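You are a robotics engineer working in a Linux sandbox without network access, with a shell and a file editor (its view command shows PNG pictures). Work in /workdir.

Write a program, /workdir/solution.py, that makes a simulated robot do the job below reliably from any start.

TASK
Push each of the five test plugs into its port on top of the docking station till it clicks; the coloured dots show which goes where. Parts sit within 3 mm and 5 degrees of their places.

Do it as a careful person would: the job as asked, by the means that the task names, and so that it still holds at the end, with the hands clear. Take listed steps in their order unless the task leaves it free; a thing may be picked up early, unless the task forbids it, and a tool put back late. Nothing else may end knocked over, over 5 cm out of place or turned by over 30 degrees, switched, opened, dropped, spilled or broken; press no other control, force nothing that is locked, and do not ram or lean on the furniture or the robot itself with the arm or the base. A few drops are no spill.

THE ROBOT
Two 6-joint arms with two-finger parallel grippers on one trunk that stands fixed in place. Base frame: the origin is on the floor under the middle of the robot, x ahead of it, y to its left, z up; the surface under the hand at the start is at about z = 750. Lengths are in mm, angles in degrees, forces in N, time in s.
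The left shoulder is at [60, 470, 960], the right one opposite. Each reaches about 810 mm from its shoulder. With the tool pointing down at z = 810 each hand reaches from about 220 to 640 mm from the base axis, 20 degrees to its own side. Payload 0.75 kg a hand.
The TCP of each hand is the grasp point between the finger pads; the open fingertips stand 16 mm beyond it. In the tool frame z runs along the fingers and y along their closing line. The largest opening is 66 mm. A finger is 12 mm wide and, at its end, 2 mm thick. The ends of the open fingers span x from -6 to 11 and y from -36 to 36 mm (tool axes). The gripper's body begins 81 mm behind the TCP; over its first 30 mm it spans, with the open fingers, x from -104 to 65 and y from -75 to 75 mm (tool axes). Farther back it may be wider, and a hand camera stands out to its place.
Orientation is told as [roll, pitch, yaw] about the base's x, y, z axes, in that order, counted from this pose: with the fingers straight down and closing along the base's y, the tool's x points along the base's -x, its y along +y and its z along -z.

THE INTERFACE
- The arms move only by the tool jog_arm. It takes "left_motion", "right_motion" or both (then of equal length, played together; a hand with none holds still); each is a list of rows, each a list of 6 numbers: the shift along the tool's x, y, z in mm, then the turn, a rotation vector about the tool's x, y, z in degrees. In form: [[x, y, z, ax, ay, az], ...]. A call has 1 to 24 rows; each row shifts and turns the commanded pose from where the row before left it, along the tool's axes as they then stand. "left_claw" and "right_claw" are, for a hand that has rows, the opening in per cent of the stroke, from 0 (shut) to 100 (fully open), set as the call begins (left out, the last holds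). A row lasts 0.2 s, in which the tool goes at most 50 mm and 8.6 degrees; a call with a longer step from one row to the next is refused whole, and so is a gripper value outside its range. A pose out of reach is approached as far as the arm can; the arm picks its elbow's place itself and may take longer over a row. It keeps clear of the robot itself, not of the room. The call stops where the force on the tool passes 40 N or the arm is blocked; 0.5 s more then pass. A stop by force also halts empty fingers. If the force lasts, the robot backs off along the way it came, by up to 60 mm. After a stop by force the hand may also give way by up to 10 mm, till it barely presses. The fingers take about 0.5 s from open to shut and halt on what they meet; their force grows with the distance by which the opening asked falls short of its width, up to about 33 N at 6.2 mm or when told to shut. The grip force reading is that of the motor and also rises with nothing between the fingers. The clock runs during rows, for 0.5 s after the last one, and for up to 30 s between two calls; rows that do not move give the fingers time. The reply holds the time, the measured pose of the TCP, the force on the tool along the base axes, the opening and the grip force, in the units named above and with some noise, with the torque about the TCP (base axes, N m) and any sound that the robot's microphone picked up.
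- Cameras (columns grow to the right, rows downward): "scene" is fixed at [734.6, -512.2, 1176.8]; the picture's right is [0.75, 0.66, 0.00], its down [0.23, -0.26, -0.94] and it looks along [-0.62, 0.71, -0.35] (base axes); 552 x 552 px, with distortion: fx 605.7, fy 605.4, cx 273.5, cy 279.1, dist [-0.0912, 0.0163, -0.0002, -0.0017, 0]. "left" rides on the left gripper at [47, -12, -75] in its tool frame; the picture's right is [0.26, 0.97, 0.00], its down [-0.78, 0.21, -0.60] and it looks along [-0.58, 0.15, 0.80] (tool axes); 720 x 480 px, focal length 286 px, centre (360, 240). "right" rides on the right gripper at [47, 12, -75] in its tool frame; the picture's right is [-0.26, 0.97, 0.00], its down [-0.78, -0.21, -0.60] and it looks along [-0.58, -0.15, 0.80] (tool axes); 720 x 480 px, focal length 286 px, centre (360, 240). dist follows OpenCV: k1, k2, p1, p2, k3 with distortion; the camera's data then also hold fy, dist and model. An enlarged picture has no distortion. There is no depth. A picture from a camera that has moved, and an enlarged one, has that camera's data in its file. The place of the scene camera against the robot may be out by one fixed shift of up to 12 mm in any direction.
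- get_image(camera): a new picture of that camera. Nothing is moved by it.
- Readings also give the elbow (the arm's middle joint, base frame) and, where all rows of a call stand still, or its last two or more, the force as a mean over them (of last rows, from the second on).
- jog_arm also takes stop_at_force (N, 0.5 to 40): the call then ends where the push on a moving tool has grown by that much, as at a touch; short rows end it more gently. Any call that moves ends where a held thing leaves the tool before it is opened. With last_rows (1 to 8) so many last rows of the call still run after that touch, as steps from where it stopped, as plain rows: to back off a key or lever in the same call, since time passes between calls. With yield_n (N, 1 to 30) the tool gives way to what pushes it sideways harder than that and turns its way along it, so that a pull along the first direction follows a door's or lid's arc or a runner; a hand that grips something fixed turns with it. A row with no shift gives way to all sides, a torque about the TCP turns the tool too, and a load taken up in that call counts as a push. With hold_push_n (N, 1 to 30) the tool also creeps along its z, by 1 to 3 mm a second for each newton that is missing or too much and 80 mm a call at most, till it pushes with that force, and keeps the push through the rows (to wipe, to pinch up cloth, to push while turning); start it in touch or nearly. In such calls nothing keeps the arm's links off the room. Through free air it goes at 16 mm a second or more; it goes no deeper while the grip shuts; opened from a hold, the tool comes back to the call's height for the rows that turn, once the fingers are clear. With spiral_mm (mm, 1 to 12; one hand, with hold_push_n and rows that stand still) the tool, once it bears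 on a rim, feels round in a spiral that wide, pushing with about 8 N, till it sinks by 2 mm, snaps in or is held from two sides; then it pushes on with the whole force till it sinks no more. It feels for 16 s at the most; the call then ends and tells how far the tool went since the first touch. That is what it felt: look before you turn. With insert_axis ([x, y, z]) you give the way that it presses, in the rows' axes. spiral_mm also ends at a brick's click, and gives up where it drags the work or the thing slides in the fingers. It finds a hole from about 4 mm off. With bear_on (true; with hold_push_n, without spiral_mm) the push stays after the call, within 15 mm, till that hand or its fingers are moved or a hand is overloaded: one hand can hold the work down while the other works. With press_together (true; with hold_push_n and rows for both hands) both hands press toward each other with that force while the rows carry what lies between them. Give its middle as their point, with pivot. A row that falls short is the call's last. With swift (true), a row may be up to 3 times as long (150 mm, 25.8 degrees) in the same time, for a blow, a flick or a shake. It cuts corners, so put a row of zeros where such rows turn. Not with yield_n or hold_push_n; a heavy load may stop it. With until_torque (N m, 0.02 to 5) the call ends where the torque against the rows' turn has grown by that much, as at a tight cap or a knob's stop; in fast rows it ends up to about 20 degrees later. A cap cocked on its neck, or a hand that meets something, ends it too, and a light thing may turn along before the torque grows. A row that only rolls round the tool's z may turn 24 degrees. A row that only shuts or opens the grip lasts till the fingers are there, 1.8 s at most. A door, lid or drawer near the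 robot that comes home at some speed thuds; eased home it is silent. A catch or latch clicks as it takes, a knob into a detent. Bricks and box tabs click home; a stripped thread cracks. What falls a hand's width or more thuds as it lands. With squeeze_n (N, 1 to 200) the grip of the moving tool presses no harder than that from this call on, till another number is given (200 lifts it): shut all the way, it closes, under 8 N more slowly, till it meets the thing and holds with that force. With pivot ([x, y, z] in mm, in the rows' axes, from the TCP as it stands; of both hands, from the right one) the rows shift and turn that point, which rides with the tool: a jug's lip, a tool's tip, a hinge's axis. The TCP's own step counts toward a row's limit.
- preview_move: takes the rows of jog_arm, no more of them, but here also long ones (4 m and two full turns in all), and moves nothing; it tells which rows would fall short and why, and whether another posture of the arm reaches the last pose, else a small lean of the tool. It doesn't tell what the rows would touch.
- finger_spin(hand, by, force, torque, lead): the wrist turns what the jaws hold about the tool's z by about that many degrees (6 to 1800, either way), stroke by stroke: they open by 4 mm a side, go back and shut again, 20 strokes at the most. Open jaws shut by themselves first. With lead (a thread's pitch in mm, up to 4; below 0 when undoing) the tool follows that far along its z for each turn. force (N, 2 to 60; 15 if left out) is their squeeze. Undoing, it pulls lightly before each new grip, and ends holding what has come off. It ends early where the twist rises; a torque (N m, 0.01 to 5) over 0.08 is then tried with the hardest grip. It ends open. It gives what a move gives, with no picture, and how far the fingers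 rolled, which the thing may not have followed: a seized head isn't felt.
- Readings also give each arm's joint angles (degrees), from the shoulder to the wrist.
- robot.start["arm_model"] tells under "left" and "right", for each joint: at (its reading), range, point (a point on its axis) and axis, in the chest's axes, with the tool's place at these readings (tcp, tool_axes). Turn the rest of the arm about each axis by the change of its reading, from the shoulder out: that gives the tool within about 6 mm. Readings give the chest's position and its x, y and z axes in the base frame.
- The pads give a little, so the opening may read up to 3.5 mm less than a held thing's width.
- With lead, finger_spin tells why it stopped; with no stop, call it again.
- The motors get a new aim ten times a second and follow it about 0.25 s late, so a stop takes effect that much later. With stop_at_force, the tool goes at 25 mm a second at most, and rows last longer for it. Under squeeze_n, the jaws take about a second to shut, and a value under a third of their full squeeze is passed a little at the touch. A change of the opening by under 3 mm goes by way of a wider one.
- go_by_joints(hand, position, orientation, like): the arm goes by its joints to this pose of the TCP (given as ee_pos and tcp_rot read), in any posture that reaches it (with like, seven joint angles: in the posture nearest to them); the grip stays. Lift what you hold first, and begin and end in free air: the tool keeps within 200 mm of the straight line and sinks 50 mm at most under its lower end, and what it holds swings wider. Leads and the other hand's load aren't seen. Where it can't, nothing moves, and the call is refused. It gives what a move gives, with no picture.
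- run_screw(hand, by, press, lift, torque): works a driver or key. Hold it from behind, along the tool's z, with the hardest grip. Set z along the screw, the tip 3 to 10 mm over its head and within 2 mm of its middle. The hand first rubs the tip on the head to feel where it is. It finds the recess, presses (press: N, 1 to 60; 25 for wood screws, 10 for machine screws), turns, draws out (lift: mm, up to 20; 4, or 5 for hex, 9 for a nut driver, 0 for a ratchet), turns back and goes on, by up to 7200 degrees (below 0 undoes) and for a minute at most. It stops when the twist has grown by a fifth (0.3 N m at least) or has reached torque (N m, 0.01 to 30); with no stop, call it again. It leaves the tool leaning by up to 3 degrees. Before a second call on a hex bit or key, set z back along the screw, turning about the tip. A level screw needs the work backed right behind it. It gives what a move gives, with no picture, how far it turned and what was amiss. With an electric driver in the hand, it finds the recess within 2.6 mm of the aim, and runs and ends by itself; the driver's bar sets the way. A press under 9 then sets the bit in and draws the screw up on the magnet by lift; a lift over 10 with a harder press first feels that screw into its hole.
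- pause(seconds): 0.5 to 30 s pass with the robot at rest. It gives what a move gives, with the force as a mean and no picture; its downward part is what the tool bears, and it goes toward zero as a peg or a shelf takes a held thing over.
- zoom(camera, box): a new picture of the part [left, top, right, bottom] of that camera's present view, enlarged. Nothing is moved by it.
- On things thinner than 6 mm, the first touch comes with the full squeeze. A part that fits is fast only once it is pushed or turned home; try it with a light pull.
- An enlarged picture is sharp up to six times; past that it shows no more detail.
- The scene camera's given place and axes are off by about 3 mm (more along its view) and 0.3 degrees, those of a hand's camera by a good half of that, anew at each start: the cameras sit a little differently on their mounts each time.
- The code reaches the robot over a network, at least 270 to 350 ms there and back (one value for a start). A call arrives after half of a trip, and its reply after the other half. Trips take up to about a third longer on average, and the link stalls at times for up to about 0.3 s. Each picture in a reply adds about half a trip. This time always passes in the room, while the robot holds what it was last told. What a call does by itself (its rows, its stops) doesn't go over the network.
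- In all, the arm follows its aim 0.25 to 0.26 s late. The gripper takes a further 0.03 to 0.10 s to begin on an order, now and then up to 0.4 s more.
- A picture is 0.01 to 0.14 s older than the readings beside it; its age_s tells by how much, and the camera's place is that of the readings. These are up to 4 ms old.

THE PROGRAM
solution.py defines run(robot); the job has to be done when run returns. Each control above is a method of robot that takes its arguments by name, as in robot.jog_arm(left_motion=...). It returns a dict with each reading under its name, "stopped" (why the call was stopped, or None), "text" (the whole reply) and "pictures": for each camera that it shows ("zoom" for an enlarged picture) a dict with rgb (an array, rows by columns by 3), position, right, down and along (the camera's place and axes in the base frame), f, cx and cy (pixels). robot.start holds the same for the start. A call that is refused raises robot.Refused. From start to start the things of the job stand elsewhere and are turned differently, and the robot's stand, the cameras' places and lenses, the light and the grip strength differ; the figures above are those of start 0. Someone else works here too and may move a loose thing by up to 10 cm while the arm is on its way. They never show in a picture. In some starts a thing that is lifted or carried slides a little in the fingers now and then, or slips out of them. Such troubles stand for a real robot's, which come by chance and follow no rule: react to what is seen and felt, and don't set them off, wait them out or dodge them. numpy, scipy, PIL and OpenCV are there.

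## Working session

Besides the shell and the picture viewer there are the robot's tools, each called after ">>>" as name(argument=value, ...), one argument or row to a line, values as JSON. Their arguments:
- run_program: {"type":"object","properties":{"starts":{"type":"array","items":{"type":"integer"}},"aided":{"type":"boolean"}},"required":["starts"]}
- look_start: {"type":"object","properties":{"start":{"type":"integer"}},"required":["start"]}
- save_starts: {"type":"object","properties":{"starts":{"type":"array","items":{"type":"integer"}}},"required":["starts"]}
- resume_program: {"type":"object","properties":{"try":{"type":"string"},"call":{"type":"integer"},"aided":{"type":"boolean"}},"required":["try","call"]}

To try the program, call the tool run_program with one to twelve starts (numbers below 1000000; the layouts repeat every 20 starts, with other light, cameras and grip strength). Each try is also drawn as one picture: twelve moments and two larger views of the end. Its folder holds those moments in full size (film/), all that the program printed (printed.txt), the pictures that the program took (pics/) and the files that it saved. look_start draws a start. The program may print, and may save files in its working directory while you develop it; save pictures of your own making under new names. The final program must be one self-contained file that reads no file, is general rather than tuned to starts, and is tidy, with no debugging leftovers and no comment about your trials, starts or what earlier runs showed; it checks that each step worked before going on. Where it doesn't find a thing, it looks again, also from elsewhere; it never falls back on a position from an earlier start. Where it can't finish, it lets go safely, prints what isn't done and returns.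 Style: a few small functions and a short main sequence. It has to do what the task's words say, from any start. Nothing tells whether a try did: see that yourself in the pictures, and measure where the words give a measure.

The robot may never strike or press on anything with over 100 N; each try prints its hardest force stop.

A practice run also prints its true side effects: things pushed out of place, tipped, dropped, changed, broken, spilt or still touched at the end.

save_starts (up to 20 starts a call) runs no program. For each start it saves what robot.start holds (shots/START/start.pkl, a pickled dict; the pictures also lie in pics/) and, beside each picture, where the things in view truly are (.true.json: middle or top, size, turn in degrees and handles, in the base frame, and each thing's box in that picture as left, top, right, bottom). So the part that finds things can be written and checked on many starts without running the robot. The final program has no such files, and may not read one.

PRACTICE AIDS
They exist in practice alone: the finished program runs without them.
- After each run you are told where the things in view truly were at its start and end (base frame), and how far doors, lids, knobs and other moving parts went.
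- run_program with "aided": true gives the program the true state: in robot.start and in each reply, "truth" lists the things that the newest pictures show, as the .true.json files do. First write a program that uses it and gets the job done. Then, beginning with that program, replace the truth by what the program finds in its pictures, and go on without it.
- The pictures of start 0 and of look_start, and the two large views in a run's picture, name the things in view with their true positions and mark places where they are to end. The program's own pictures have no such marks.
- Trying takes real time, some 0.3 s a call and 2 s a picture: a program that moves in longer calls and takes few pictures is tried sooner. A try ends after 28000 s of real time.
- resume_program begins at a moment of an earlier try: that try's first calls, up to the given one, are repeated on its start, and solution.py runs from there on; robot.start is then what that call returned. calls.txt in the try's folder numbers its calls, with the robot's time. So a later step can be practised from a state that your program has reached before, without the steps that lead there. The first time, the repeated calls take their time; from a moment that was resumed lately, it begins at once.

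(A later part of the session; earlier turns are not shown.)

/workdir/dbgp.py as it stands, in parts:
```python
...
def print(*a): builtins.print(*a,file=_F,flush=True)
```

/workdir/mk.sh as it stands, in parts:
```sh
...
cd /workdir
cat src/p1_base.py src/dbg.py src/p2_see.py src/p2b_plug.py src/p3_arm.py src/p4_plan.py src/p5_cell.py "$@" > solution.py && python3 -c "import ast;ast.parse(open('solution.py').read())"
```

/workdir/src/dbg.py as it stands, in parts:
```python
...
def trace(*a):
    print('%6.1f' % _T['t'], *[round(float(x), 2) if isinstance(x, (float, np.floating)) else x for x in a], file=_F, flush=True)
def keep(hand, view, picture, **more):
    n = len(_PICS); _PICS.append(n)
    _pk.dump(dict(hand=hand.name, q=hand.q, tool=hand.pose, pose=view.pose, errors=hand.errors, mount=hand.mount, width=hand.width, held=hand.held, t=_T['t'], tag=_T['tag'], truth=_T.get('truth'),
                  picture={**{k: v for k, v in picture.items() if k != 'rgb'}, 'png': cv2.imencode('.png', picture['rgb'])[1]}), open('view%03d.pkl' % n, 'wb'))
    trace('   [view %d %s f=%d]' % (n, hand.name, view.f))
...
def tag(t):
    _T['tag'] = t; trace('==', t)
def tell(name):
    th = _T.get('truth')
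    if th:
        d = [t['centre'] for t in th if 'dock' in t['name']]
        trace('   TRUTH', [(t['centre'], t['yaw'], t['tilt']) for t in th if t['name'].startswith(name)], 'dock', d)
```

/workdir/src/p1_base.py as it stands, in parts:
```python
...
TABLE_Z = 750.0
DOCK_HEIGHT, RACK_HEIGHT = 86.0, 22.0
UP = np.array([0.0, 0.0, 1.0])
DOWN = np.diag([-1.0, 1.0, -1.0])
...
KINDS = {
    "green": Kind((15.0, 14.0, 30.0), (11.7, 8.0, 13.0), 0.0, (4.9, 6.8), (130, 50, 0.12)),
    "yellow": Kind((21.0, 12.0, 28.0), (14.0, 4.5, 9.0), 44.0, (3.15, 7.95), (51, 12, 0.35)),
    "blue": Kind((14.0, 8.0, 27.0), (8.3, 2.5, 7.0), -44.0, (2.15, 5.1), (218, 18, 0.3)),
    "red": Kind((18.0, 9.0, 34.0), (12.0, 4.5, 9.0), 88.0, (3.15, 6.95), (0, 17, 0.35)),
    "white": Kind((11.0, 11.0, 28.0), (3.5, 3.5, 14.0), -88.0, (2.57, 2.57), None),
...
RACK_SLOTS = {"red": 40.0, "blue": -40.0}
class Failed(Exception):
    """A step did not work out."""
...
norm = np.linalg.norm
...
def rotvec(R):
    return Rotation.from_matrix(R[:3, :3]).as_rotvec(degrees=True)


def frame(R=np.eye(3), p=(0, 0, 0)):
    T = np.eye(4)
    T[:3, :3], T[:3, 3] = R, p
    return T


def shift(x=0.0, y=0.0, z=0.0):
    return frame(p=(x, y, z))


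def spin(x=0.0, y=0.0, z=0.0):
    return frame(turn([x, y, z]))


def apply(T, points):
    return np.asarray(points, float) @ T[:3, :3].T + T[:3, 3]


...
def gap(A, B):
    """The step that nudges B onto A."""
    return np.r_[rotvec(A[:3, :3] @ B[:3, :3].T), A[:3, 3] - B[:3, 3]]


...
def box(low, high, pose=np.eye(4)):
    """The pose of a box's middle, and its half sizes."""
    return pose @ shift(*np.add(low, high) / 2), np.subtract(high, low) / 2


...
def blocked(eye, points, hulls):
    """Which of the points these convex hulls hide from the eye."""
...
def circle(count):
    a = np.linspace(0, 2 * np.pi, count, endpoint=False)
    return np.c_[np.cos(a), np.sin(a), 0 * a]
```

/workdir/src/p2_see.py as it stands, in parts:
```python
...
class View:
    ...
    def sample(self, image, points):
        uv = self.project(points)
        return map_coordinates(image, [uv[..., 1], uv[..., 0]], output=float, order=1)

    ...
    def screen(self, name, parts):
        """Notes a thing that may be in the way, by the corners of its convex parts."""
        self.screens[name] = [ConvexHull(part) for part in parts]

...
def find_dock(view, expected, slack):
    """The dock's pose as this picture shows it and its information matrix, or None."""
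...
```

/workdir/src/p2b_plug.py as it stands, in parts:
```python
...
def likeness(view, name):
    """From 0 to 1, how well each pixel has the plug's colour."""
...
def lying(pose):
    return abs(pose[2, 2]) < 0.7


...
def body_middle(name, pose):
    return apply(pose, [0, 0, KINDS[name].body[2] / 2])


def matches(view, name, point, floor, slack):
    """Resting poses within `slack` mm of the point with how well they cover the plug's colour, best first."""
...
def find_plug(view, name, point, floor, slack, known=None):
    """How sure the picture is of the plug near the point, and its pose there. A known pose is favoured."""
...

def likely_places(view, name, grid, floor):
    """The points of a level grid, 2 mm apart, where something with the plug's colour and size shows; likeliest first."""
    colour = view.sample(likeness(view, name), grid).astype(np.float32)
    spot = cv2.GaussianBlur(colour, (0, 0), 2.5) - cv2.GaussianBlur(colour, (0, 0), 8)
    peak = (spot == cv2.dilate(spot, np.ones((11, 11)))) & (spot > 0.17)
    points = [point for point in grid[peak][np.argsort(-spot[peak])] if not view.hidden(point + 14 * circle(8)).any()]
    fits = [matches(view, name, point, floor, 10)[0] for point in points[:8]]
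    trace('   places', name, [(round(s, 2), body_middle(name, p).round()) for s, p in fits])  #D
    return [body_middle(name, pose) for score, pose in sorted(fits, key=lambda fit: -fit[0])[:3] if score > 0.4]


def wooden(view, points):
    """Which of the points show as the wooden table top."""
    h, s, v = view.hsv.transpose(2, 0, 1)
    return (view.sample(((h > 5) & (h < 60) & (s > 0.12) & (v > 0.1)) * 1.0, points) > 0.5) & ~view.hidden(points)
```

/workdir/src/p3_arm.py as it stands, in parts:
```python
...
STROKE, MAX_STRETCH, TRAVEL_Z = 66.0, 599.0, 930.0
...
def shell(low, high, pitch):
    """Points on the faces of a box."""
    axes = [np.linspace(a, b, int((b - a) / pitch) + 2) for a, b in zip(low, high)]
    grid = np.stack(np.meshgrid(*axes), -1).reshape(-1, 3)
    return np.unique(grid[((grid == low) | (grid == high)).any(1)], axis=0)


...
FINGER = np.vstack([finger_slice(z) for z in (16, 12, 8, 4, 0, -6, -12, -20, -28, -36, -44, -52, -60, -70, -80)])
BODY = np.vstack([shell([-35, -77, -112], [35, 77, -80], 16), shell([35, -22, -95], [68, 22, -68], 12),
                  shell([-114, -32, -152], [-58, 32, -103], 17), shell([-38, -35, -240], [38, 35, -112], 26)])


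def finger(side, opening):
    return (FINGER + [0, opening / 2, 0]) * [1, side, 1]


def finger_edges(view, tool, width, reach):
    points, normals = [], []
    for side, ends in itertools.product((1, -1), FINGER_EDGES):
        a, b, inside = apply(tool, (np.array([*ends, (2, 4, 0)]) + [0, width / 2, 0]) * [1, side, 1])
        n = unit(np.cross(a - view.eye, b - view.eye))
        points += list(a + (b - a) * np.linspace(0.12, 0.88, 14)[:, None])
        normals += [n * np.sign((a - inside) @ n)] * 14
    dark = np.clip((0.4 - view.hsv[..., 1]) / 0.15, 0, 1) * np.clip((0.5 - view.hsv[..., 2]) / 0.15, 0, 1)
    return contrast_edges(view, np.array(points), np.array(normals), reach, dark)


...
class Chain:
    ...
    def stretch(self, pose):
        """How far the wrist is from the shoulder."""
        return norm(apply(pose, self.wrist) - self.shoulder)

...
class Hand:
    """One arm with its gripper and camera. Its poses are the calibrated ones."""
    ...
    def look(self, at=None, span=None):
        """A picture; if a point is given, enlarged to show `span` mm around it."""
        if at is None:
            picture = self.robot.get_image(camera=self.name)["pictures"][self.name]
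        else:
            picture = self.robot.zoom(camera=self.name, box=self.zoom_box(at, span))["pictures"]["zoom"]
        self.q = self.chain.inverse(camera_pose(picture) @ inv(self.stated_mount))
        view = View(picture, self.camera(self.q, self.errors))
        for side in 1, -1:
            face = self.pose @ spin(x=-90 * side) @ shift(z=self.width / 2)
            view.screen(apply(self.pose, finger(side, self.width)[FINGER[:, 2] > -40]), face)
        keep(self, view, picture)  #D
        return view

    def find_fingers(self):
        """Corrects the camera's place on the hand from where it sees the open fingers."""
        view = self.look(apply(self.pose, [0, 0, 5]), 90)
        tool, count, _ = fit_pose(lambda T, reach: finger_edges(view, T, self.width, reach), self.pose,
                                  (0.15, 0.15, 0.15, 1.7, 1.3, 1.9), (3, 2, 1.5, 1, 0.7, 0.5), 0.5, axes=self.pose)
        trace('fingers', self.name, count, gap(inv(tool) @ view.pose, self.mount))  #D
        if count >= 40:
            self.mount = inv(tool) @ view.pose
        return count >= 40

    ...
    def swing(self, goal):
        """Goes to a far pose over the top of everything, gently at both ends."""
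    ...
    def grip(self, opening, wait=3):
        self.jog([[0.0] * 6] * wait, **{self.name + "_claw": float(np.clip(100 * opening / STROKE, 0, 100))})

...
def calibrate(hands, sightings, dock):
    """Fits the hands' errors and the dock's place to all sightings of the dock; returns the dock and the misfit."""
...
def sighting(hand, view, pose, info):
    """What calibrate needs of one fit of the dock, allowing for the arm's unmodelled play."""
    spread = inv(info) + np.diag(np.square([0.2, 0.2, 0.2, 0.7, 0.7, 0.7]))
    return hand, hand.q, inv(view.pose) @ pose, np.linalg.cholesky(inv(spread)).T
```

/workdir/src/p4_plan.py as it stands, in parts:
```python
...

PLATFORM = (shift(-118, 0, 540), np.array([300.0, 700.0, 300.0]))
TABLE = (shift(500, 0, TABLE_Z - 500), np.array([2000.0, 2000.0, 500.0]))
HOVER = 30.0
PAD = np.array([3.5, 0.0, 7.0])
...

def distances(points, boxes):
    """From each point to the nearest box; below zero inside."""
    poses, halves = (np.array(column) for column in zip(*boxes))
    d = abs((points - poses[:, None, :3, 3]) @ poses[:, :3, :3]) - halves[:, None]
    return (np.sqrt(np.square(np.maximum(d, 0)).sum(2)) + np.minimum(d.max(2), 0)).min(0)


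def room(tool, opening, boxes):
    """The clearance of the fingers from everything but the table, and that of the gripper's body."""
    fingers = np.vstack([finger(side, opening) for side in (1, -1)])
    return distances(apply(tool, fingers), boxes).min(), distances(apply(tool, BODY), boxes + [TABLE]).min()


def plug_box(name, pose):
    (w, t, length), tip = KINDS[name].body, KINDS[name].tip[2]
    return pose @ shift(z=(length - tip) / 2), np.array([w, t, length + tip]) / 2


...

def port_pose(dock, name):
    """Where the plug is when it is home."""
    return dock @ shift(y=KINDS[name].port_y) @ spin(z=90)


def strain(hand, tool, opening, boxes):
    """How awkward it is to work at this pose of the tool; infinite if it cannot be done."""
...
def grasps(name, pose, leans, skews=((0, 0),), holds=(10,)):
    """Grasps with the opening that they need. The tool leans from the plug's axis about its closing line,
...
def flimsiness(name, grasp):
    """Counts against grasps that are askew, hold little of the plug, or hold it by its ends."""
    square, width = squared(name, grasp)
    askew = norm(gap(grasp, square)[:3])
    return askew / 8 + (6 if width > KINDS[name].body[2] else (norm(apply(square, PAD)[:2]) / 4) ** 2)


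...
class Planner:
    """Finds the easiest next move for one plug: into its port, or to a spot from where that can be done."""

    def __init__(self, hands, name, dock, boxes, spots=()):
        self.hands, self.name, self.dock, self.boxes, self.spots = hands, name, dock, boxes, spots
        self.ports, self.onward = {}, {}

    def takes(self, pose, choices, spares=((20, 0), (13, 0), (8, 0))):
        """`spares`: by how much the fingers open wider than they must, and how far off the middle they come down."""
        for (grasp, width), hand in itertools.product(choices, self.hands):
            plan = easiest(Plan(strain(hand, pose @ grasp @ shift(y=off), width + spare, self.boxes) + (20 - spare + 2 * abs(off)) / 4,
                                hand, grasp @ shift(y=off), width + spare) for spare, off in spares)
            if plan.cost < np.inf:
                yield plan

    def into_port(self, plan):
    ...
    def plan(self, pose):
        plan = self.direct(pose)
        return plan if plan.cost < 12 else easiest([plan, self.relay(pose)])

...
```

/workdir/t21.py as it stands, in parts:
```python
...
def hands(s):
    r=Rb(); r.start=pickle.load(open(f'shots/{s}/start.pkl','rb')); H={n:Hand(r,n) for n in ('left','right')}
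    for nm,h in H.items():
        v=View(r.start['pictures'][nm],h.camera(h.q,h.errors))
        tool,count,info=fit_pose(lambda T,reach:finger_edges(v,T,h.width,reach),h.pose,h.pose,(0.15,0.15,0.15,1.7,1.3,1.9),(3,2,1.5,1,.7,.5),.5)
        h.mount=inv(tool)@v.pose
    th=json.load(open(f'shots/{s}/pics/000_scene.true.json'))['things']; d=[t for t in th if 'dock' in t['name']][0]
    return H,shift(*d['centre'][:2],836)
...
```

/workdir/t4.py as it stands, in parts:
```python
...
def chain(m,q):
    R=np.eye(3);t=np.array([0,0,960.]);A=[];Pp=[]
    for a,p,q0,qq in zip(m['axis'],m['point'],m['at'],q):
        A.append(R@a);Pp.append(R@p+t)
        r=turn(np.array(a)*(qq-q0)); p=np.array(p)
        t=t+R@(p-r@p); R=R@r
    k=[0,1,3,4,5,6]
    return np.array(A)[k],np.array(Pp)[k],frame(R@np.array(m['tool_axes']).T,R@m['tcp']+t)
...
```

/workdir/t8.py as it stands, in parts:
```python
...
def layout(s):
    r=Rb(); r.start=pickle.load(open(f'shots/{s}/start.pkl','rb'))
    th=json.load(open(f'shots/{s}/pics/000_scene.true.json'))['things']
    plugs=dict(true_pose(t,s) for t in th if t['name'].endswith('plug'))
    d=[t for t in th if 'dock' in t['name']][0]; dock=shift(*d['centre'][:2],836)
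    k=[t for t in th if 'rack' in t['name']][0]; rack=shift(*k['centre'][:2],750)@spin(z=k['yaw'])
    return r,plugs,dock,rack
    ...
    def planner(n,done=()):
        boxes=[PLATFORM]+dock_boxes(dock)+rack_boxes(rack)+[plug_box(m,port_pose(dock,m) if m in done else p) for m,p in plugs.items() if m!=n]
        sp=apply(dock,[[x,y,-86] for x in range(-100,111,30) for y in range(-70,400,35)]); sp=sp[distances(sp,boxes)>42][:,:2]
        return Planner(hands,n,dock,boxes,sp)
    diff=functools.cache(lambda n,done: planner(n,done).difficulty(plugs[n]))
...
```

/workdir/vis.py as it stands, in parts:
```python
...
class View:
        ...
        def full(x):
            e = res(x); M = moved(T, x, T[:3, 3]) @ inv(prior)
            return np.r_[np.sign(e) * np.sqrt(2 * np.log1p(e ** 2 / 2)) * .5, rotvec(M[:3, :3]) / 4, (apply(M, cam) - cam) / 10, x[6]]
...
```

View /workdir/v/m.jpg

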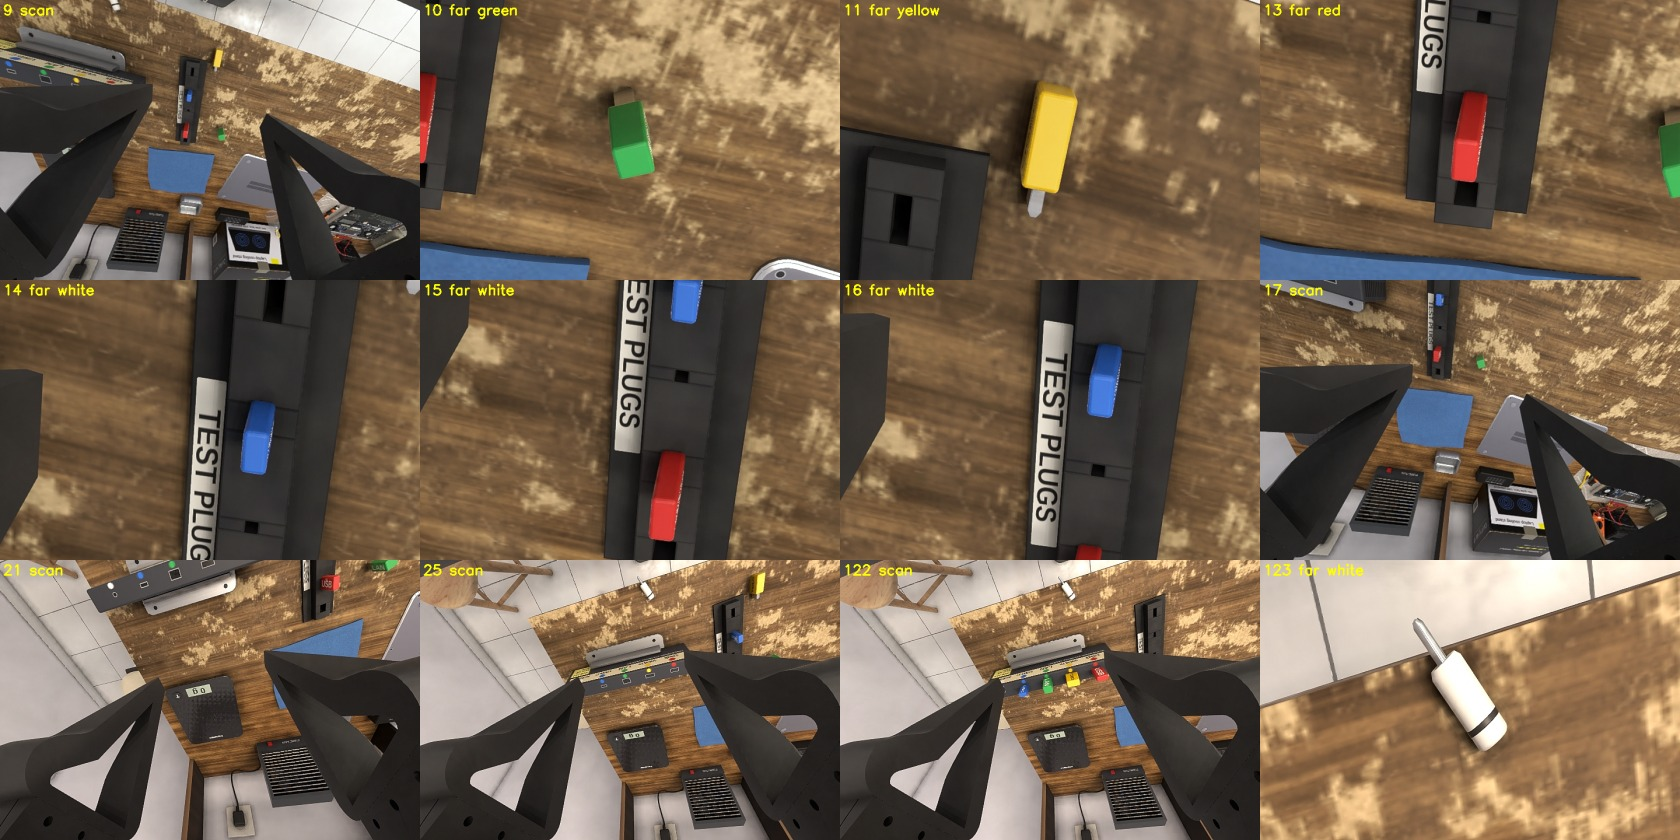

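```bash
cd /workdir; cat > ed.py <<'E'
def sub(p, *pairs):
    s=open(p).read()
    for a,b in pairs:
        assert s.count(a)==1,(p,a,s.count(a))
        s=s.replace(a,b)
    open(p,'w').write(s)
def cut(p, start, end, new):
    s=open(p).read(); a=s.index(start); b=s.index(end,a) if end else len(s)
    open(p,'w').write(s[:a]+new+s[b:])
E
python3 - <<'E'
from ed import *
cut('src/p2b_plug.py','def likely_places','def wooden','''def likely_places(view, name, grid, floor):
    """The points of a level grid, 2 mm apart, where something with the plug's colour and size shows; likeliest first."""
    colour = view.sample(likeness(view, name), grid).astype(np.float32)
    colour = cv2.morphologyEx(colour, cv2.MORPH_TOPHAT, np.ones((17, 17)), borderValue=1)
    spot = cv2.GaussianBlur(colour, (0, 0), 2.5) - cv2.GaussianBlur(colour, (0, 0), 8)
    peak = (spot == cv2.dilate(spot, np.ones((11, 11)))) & (spot > 0.17)
    points = grid[peak][np.argsort(-spot[peak])]
    points = points[~view.hidden(points, "rack" if name in RACK_SLOTS else None)]
    fits = [matches(view, name, point, floor, 10)[0] for point in points[:12]]
    trace('   places', name, [(round(s, 2), body_middle(name, p).round()) for s, p in fits])  #D
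    return [body_middle(name, pose) for score, pose in sorted(fits, key=lambda fit: -fit[0])[:3] if score > 0.4]


''')
sub('src/p2b_plug.py',(', borderValue=1)',')'))
sub('src/p3_arm.py',
('''BODY = np.vstack([shell([-35, -77, -112], [35, 77, -80], 16), shell([35, -22, -95], [68, 22, -68], 12),
                  shell([-114, -32, -152], [-58, 32, -103], 17), shell([-38, -35, -240], [38, 35, -112], 26)])
''','''BODY_PARTS = [([-35, -77, -112], [35, 77, -80], 16), ([35, -22, -95], [68, 22, -68], 12),
              ([-114, -32, -152], [-58, 32, -103], 17), ([-38, -35, -240], [38, 35, -112], 26)]
BODY = np.vstack([shell(*part) for part in BODY_PARTS])
'''),
('''def finger_edges(''','''def finger_tips(tool, opening):
    return [apply(tool, finger(side, opening)[FINGER[:, 2] > -45]) for side in (1, -1)]


def body_boxes(tool):
    return [box(low, high, tool) for low, high, _ in BODY_PARTS]


def finger_edges('''),
('''        for side in 1, -1:
            face = self.pose @ spin(x=-90 * side) @ shift(z=self.width / 2)
            view.screen(apply(self.pose, finger(side, self.width)[FINGER[:, 2] > -40]), face)
''',''),
('''        keep(self, view, picture)  #D
''','''        view.picture = picture  #D
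'''),
('''        view = self.look(apply(self.pose, [0, 0, 5]), 90)
''','''        view = self.look(apply(self.pose, [0, 0, 5]), 90)
        keep(self, view)  #D
'''))
cut('src/p4_plan.py','def distances(','def room(','')
cut('src/p4_plan.py','def plug_box(','def port_pose(','''def plug_boxes(name, pose):
    (w, t, length), (tip_w, tip_t, tip) = KINDS[name].body, KINDS[name].tip
    return [box([-w / 2, -t / 2, 0], [w / 2, t / 2, length], pose), box([-tip_w / 2, -tip_t / 2, -tip], [tip_w / 2, tip_t / 2, 0], pose)]


def dock_boxes(dock):
    return [box([-15, -125, -86], [15, 125, 0], dock), box([-45, -85, -86], [45, 85, -82], dock),
            box([-21, -76, -86], [21, 76, -50], dock)]


def rack_boxes(rack):
    return [box([-100, -26, 0], [100, 26, 6], rack), box([-97, -12, 0], [97, 12, RACK_HEIGHT], rack)]


''')
sub('src/p4_plan.py',
('''PLATFORM = (shift(-118, 0, 540), np.array([300.0, 700.0, 300.0]))
TABLE = (shift(500, 0, TABLE_Z - 500), np.array([2000.0, 2000.0, 500.0]))
''','''PLATFORM = box([-418, -700, 240], [182, 700, 840])
TABLE = box([-1500, -2000, 0], [2500, 2000, TABLE_Z])
'''),
('''    def __init__(self, hands, name, dock, boxes, spots=()):
        self.hands, self.name, self.dock, self.boxes, self.spots = hands, name, dock, boxes, spots
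''','''    def __init__(self, hands, name, dock, boxes, spots, failed):
        """`failed`: the poses of the tool in which taking the plug has not worked."""
        self.hands, self.name, self.dock, self.boxes, self.spots, self.failed = hands, name, dock, boxes, spots, failed
'''),
('''            if plan.cost < np.inf:
                yield plan
''','''            if plan.cost < np.inf:
                yield plan._replace(cost=plan.cost + 4 * sum(norm(gap(pose @ grasp, tool)[:3]) < 25 for tool in self.failed))
'''))
sub('src/dbg.py',('def keep(hand, view, picture, **more):\n','def keep(hand, view):\n    picture = view.picture\n'),
("truth=_T.get('truth'),","truth=_T.get('truth'), screens={k: [h.points[h.vertices] for h in v] for k, v in view.screens.items()}, dock=_T.get('dock'), plugs=_T.get('plugs'),"))
E
cat > src/p5_cell.py <<'E'


# ---------------------------------------------------------------- the work place

# From where the table is searched: the hand, and its place from the dock.
LOOKOUTS = [(0, -100, 230), (0, 50, 230), (1, 60, 30), (1, -100, 30), (0, 140, 150), (0, -100, 380), (0, 80, 380),
            (1, 140, -50), (1, -100, -80), (1, 0, 170), (0, -20, 90), (1, -10, -60)]
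LIKELY, SURE = 0.62, 0.9


def bearing(vector):
    return np.degrees(np.arctan2(vector[1], vector[0]))


def viewpoint(hand, point, away, swivel=0.0, lean=0.0):
    """A pose from which the tool points at the point from `away` mm, leaning out as far as it must."""
    outward = spin(z=bearing(point - hand.chain.shoulder))
    for lean in np.arange(lean, 65, 5):
        pose = shift(*point) @ outward @ spin(y=-lean) @ spin(z=swivel) @ frame(DOWN) @ shift(z=-away)
        if hand.chain.stretch(pose) < 585:
            break
    return pose


def side_view(point, direction, away=230):
    """A pose from which the camera looks at the point in this direction, and only a little from above."""
    return shift(*point) @ spin(z=direction) @ spin(y=28) @ shift(x=-away) @ spin(y=-57) @ frame(DOWN)


def on_table(dock):
    """The dock's pose, made level and put at its known height."""
    return shift(*dock[:2, 3], TABLE_Z + DOCK_HEIGHT) @ spin(z=rotvec(dock)[2])


def level_grid(dock, xs, ys, z):
    x, y = np.meshgrid(np.arange(*xs), np.arange(*ys))
    return apply(dock, np.stack([x, y, np.full(x.shape, z - dock[2, 3])], -1))


class Cell:
    """The two hands and what is known of the things on the table."""

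    def __init__(self, robot):
        self.hands = self.left, self.right = Hand(robot, "left"), Hand(robot, "right")
        self.dock = self.rack = None
        self.plugs = {}                     # their poses, as far as they are known
        self.seated, self.clicked = set(), set()
        self.failed = {name: [] for name in KINDS}
        self.spots = np.zeros((0, 3))       # places to set a plug down, ringed by points that must be table
        self.table = False                  # which of those points have been seen to be so

    def solids(self, home=()):
        """The boxes that make up each known thing, as things are or as they will be with some more plugs home."""
        solids = {name: plug_boxes(name, port_pose(self.dock, name) if name in {*home, *self.seated} else pose)
                  for name, pose in self.plugs.items()}
        for name, boxes, pose in ("dock", dock_boxes, self.dock), ("rack", rack_boxes, self.rack):
            if pose is not None:
                solids[name] = boxes(pose)
        return solids

    def obstacles(self, name, home=()):
        return [PLATFORM, *(part for other, boxes in self.solids(home).items() if other != name for part in boxes)]

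    def screened(self, view):
        for name, boxes in self.solids().items():
            view.screen(name, map(corners, boxes))
        for hand in self.hands:
            view.screen(hand, finger_tips(hand.pose, hand.width))
        return view

    def look(self, hand, at=None, span=None):
        """A picture that knows what may be in its way."""
        view = self.screened(hand.look(at, span))
        _T.update(dock=self.dock, plugs=dict(self.plugs)); keep(hand, view)  #D
        return view

    def other(self, hand):
        return self.left if hand is self.right else self.right

    def park(self, hand):
        rest = shift(330, hand.side * 400, 1020) @ spin(z=-hand.side * 15) @ frame(DOWN)
        if norm(gap(rest, hand.pose)) > 50:
            hand.swing(rest)

    def travel(self, hand, goal):
        self.park(self.other(hand))
        hand.swing(goal)

    def watch(self, hand, name):
        """Brings the other hand to where it sees the plug at its port, across this hand's line of sight."""
        watcher, port = self.other(hand), port_pose(self.dock, name)
        tools = [hand.pose, shift(z=port[2, 3] - (hand.pose @ hand.held)[2, 3]) @ hand.pose]
        boxes = [part for tool in tools for part in body_boxes(tool)]
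        hulls = [ConvexHull(part) for part in [*map(corners, boxes), *finger_tips(tools[1], hand.width)]]
        marks = apply(port, np.vstack([circle(8) * 6 + UP * z for z in (0, 5, 10, 15)]))
        shape, choices = np.vstack([BODY, finger(1, STROKE), finger(-1, STROKE)]), []
        for turned, away in itertools.product(range(-40, 41, 10), (220, 270)):
            direction = bearing(port[:3, 3] - watcher.chain.shoulder) + turned
            pose = side_view(port[:3, 3], direction, away)
            cost = strain(watcher, pose, STROKE, self.obstacles(name)) + abs(turned) / 20 + away / 100
            if abs(direction) < 72 and cost < np.inf and distances(apply(pose, shape), boxes).min() > 45:
                across = abs(np.sin(np.radians(direction - bearing(-hand.pose[:3, 0]))))
                hidden = blocked(apply(pose, watcher.mount[:3, 3]), marks, hulls).mean()
                choices.append((cost - 20 * across * (1 - hidden), pose))
                trace('      watch', direction, away, cost, across, hidden)  #D
        if choices:
            if watcher.width < STROKE - 3:
                watcher.grip(STROKE, 1)
            watcher.swing(min(choices, key=lambda choice: choice[0])[1])
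        return [hand, watcher] if choices else [hand]

    def spy_dock(self):
        """Finds roughly where the dock is."""
        for hand, y in (self.right, -120), (self.right, -250), (self.right, 0), (self.left, 150), (self.left, 0):
            self.travel(hand, viewpoint(hand, np.array([400, y, TABLE_Z + DOCK_HEIGHT]), 170, hand.side * 45))
            found = find_dock(self.look(hand), shift(400, -120, TABLE_Z + DOCK_HEIGHT), 400)
            if found:
                return on_table(found[0])
        raise Failed("the docking station was not found")

    def learn_dock(self):
        """Finds the dock and calibrates both arms by looking at it from several sides; tells whether
        the views agree."""
        self.dock, sightings, misfit = self.spy_dock(), [], 0.0
        for hand, (y, swivel, lean) in itertools.product((self.right, self.left), [(0, 50, 0), (30, 0, 30), (-20, 80, 20)]):
            point = apply(self.dock, [0, -y * hand.side + 25 * (hand is self.left), 0])
            self.travel(hand, viewpoint(hand, point, 105, hand.side * swivel, lean))
            tag('dock')  #D
            view = self.look(hand)
            found = find_dock(view, self.dock, 70)
            trace('dock', hand.name, found and gap(found[0], self.dock))  #D
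            if found:
                sightings.append(sighting(hand, view, *found))
                self.dock, misfit = calibrate(self.hands, sightings, self.dock)
        self.spots = level_grid(self.dock, (-105, 150, 27), (-80, 400, 32), TABLE_Z).reshape(-1, 3)
        return len(sightings) >= 5 and misfit < 40

    def note(self, name, pose):
        """Records where the plug is and, if it stands in the rack, where that is."""
        self.plugs[name] = pose
        slotted = [n for n in RACK_SLOTS if n in self.plugs and not lying(self.plugs[n]) and self.plugs[n][2, 3] < TABLE_Z + 40]
        if name in slotted:
            along = pose[:3, 0] * np.sign(pose[0, 0])
            if len(slotted) == 2:
                pair = (self.plugs["red"] - self.plugs["blue"])[:3, 3] / (RACK_SLOTS["red"] - RACK_SLOTS["blue"])
                along = pair if norm(pair - along) < 0.25 else along
            self.rack = shift(*pose[:3, 3]) @ spin(z=bearing(along)) @ shift(-RACK_SLOTS[name], 0, -RACK_HEIGHT)
            trace('rack', self.rack[:3, 3], rotvec(self.rack))  #D

    def scan(self, hand, x, y, on_dock, doubted=np.zeros(3)):
        """Looks down from above this place for the plugs whose places are not known. At the doubted point,
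        only a sure sight counts."""
        self.travel(hand, shift(x, y, 1030) @ frame(DOWN))
        if hand.width < STROKE - 3:
            hand.grip(STROKE)
        tag('scan')  #D
        view = self.look(hand)
        rings = self.spots[:, None] + np.vstack([circle(20) * r for r in (12, 28, 45)])
        self.table |= wooden(view, rings.reshape(-1, 3)).reshape(rings.shape[:2])
        floors = [(TABLE_Z, (-170, 230, 2), (-170, 500, 2))] + [(self.dock[2, 3], (-40, 40, 2), (-150, 150, 2))] * on_dock
        for name, (floor, xs, ys) in itertools.product(KINDS, floors):
            grid = level_grid(self.dock, xs, ys, floor + KINDS[name].body[1])
            for point in likely_places(self.screened(view), name, grid, floor) if name not in self.plugs else ():
                tag('far ' + name)  #D
                score, pose = find_plug(self.look(hand, point, 90), name, point, floor, 20)
                if score > (SURE if norm(point - doubted) < 16 else LIKELY):
                    self.note(name, pose)
                    tell(name)  #D
                    break

    def survey(self, least):
        """Looks over the table from at least so many places, and until all plugs are found."""
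        for count, (i, x, y) in enumerate(LOOKOUTS):
            if count < least or len(self.plugs) < len(KINDS):
                self.scan(self.hands[i], *apply(self.dock, [x, y, 0])[:2], count >= least)

    def seek(self, name, near, doubted=np.zeros(3)):
        """Forgets where a plug was and looks for it, beginning near this point."""
        hand = min(self.hands, key=lambda hand: norm(hand.chain.shoulder - near))
        places = [(self.hands[i], *apply(self.dock, [x, y, 0])[:2]) for i, x, y in LOOKOUTS]
        places.sort(key=lambda place: norm(near[:2] - place[1:] - [50, 0]))
        self.plugs.pop(name, None)
        for hand, x, y in [(hand, max(near[0] - 60, 260), near[1]), *places]:
            if name not in self.plugs:
                self.scan(hand, x, y, True, doubted)

    def planner(self, name, home=()):
        boxes = self.obstacles(name, home)
        free = (np.mean(self.table, 1) > 0.93) & (distances(self.spots, boxes) > 31)
        return Planner(self.hands, name, self.dock, boxes, self.spots[free, :2], self.failed[name])

    def best_order(self):
        """The order in which the plugs that are left hinder each other least."""
        @functools.cache
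        def difficulty(name, home):
            return self.planner(name, home).difficulty(self.plugs[name])

        orders = itertools.permutations(name for name in KINDS if name in self.plugs and name not in self.seated)
        return min(orders, key=lambda order: sum(difficulty(name, frozenset(order[:i])) for i, name in enumerate(order)))
E
python3 - <<'E'
from ed import *
sub('t8.py',("[plug_box(m,port_pose(dock,m) if m in done else p) for m,p in plugs.items() if m!=n]","[b for m,p in plugs.items() if m!=n for b in plug_boxes(m,port_pose(dock,m) if m in done else p)]"),("boxes,sp)","boxes,sp,[])"))
E
(python3 t8.py 16 12 15 2 &  python3 t8.py 11 6 13 7; wait)
```

```text
16 | 16s | B: l -45 w8+20 c11.7 [ 365. -174.  757.] -> r 50 w8+20 c3.7 | W: r 110 w11+31 skew25,3 c29.6 [360. -18. 756.] -> r 50 w11+20 c8.6 | G: l 20 w14+20 c3.0 [360. -25. 763.] -> r 20 w15+20 c0.0 | R: l 30 w9+20 c0.3 | Y: l 38 w12+20 c3.7 | 26s
11 | 15s | Y: l 45 w12+20 c2.6 | G: l 45 w14+20 c5.4 | R: l 30 w9+20 c0.9 | W: l 90 w11+20 c10.9 [362. 157. 756.] -> r 50 w11+20 c6.6 | B: l -45 w8+20 c13.9 [ 365. -174.  757.] -> r 50 w8+20 c5.9 | 29s
6 | 12s | Y: r -10 w12+20 c4.8 | B: r 20 w14+20 c0.2 | G: r 20 w14+20 c1.8 | R: l 45 w9+20 c2.1 | W: r 110 w11+20 c14.0 [ 520. -258.  756.] -> r 50 w11+20 c4.5 | 15s
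12 | 16s | Y: l 90 w12+20 c7.7 [340.  94. 760.] -> r 50 w12+20 c4.6 | B: r 30 w8+20 c0.9 | R: r 30 w9+20 c4.4 | G: l 20 w14+20 c3.0 [310. -55. 763.] -> r 20 w15+20 c0.0 | W: r -90 w11+20 c8.9 [ 520. -258.  756.] -> r 50 w11+20 c4.5 | 27s
13 | 14s | G: r 20 w14+20 c0.0 | B: r -10 w14+20 c5.7 | Y: l 38 w12+20 c2.0 | R: l 30 w9+20 c0.3 | W: l -90 w11+20 c9.6 [310. 142. 756.] -> r 50 w11+20 c5.5 | 21s
15 | 22s | G: r 10 w14+20 c0.1 | Y: r 20 w21+13 c3.6 | B: r 10 w8+20 c0.1 | R: r 20 w9+20 c0.6 | W: l 110 w42+20 c19.7 [290. 127. 756.] -> r 55 w11+20 c5.0 | 32s
7 | 17s | B: l 50 w8+20 c5.9 | W: r 90 w11+20 c9.8 [ 520. -158.  756.] -> r 50 w11+20 c4.5 | G: l 45 w14+13 c4.4 | Y: l 30 w12+20 c0.3 | R: l 20 w9+20 c0.0 | 23s
2 | 12s | G: r 38 w14+20 c2.6 | W: l -110 w11+20 c12.1 [395. 140. 756.] -> r 50 w11+20 c6.8 | B: r 30 w8+20 c2.2 | Y: l 50 w12+20 c6.9 | R: l 38 w9+20 c2.5 | 19s
```

```bash
cd /workdir; cat > t41.py <<'E'
from t8 import *
np.set_printoptions(precision=1)
s=int(sys.argv[1]); n='white'
r,plugs,dock,rack=layout(s); hands=[Hand(r,'left'),Hand(r,'right')]
print({k:v[:3,3] for k,v in plugs.items()},plugs[n][:3,2],dock[:3,3],rack[:3,3], hands[0].chain.upper,hands[0].chain.fore,hands[0].chain.wrist)
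for done in (),('red','green','blue','yellow'):
    boxes=[PLATFORM]+dock_boxes(dock)+rack_boxes(rack)+[b for m,p in plugs.items() if m!=n for b in plug_boxes(m,port_pose(dock,m) if m in done else p)]
    out=[]
    for lean,across,about,hold in itertools.product([*range(-130,-44,5),*range(45,131,5)],(-45,-35,-25,-12,0,12,25,35,45,90),(0,20,-20),(10,20)):
        for g,w in grasps(n,plugs[n],[lean],[(across,about)],(hold,)):
            for h in hands:
                c=strain(h,plugs[n]@g,w+16,boxes)
                if c<np.inf: out.append((round(c+flimsiness(n,g),1),round(c,1),h.name,lean,across,about,hold,round(h.chain.stretch(plugs[n]@g)),np.array(room(plugs[n]@g,w+16,boxes))))
    out.sort(key=lambda o:o[0]); print(done,len(out))
    for o in out[:12]: print('  ',*o)
E
python3 t41.py 16
```

```text
{'red': array([490. , 112. , 771.5]), 'yellow': array([557. ,  41. , 758.5]), 'green': array([564. , 210. , 762.5]), 'blue': array([410., 109., 773.]), 'white': array([558.1, -43.9, 755. ])} [1.  0.1 0. ] [460. -95. 836.] [450. 110. 750.] 305.85164771160134 300.03810352919953 [  -0.2    0.1 -199.7]
() 5
   13.1 8.7 right 110 0 20 10 578 [48.7  8. ]
   15.5 6.3 right 110 -25 20 10 571 [39.8 11.2]
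   17.4 6.7 right 110 -35 20 10 572 [36.9 10.6]
   18.0 9.1 right 105 -25 20 20 578 [34.3  7.4]
   20.0 8.4 right 110 -45 20 10 575 [23.5  8. ]
('red', 'green', 'blue', 'yellow') 5
   13.1 8.7 right 110 0 20 10 578 [52.4  8. ]
   15.5 6.3 right 110 -25 20 10 571 [39.8 11.2]
   17.4 6.7 right 110 -35 20 10 572 [36.9 10.6]
   18.0 9.1 right 105 -25 20 20 578 [34.3  7.4]
   20.0 8.4 right 110 -45 20 10 575 [23.5  8. ]
```

```bash
cd /workdir; for r in runs/013_* runs/014_*; do awk -v r=$r '/== held/{t=$4;f=1;s=""} f&&/refit/{s=s" "$4" "substr($0,index($0,"["),22)} f&&/TRUTH/{match($0,/\], [-0-9.]*, [0-9]*\)/); print r,t,substr($0,RSTART+3,RLENGTH-4),s; f=0}' $r/dbg.txt; done | cut -c6-110 | sort -k2,2 -s | awk '{print}' | column -c 220
```

```text
bash: column: command not found
```

```bash
cd /workdir; for r in runs/013_* runs/014_*; do awk -v r=$r '/== held/{t=$4;f=1;s=""} f&&/refit/{s=s" "$4" "substr($0,index($0,"["),20)} f&&/TRUTH/{match($0,/\], [-0-9.]*, [0-9]*\)/); print substr(r,15),substr(t,1,1),substr($0,RSTART+3,RLENGTH-4),s; f=0}' $r/dbg.txt; done | sort -k2,2 -s | tr -s ' ' | cut -c1-52 | paste - - -
```

```text
0 b -1.0, 0 0.8 [-1.15 9.61 2.67 	12 b 5.0, 1 0.69 [-2.33 1.54 2.02 -	11 b -5.0, 1 0.65 [0.5 0.6 0.13 1.91
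11 b 113.0, 91 0.65 [ 5.98 0.67 -0.31 	12 b 5.0, 1 0.73 [-0.25 -0.62 1.85 	15 b -1.0, 2 0.97 [ 0.78 -0.1 -0.19 
16 b 2.0, 1 0.8 [-0.04 -2.35 0.19 	16 b -76.0, 90 0.54 [-0.31 0.5 -0.12 -	16 b 43.0, 90 0.61 [-0.15 -1.2 0.12 -
18 b 6.0, 1 0.54 [-1.74 -0.23 -0.92 -	3 b -6.0, 0 0.59 [ 0.14 -0.64 0.18 -	0 g 104.0, 0 0.73 [-0.75 -1.38 0.67 -
12 g 30.0, 0 0.77 [-0.25 1.34 -0.87 -	12 g -91.0, 1 0.86 [-1.08 0.33 -1.51 	11 g -134.0, 0 0.62 [ 0.02 -1.87 -0.3 -
12 g 32.0, 0 0.8 [ 0.94 -1.87 1.46 -	12 g -8.0, 1 0.68 [-0.3 0.42 -0.33 -	15 g -68.0, 0 0.94 [-0.43 -0.67 -0.22 
16 g 164.0, 0 0.95 [ 0.67 1.12 0.26 -	16 g 90.0, 0 0.85 [ 0.36 -0.11 0.56 	18 g 31.0, 0 0.77 [-0.08 -1.26 -0.1 -
3 g -100.0, 0 0.83 [ 1.22 -0.34 0.58 	0 r 1.0, 0 0.66 [-1.29 -2.05 -1.1 -	12 r 6.0, 1 0.72 [ 0.95 3.21 0.31 -
11 r 1.0, 1 0.71 [-0.62 1.88 -0.04 	12 r 5.0, 0 0.81 [ 0.5 2.13 -0. 	15 r -1.0, 0 0.85 [ 1.29 -3.34 -0.76 
16 r 2.0, 2 0.69 [-1.31 3.47 0.53 -	18 r 4.0, 0 0.95 [ 0.02 0.16 0.23 	3 r -5.0, 1 0.95 [-0.98 -0.39 -0.64 -
0 w 160.0, 90 0.54 [-0.04 2.48 -1.08 	0 w -2.0, 90 0.7 [ 0.19 0.33 -0.15 	11 w -89.0, 90 0.44 [-0.1 1.45 -0.34 
11 w -75.0, 90 0.53 [ 0.32 -0.2 -0.43 -	11 w -138.0, 90 0.55 [ 1. -1.56 -1. -	11 w 99.0, 3 0.54 [ 1.84 3.38 -0.7 
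12 w 115.0, 91 0.33 [0.07 3.72 1.32 0.36 0.32 [0.16 	12 w -14.0, 90 0.48 [ 3.94 11.9 -6.87 -	12 w -8.0, 91 0.46 [ 2.99 11.14 -5.16 -
12 w -15.0, 91 0.38 [ 1.49 6.67 -2.13 -	15 w 127.0, 95 0.48 [-1.29 0.42 -1.39 -	15 w 0.0, 90 0.57 [ 2.03 -1.38 -2.33 
18 w 93.0, 89 0.45 [ 0.1 0.25 0.12 	18 w 5.0, 90 0.61 [-0.16 6.86 -0.25 -	3 w 46.0, 91 0.73 [ 0.07 1.8 -0.66 
3 w -3.0, 90 0.52 [ 0.22 9.45 -0.93 -	3 w 22.0, 90 0.64 [ 0.3 -0.87 -0.58 	0 y -63.0, 0 0.81 [-0.45 -0.74 -0.28 
12 y 0.0, 90 0.65 [ 0.31 0.14 0.59 	12 y -22.0, 89 0.99 [-0.03 2.11 0.67 	11 y -82.0, 1 0.85 [-0.25 0.1 0.23 -
12 y 119.0, 90 0.61 [ 1.11 1.71 -4.42 -	12 y 39.0, 90 0.97 [ 0.06 1.3 0.24 	15 y 40.0, 0 0.77 [ 0.45 -0.3 -0.08 -
16 y -72.0, 0 0.83 [ 0.23 0.76 -0.35 -	18 y -172.0, 1 0.87 [ 0.5 -0.39 0.25 -	3 y 175.0, 75 0.78 [-2.61 -4.12 -2.04 -
```

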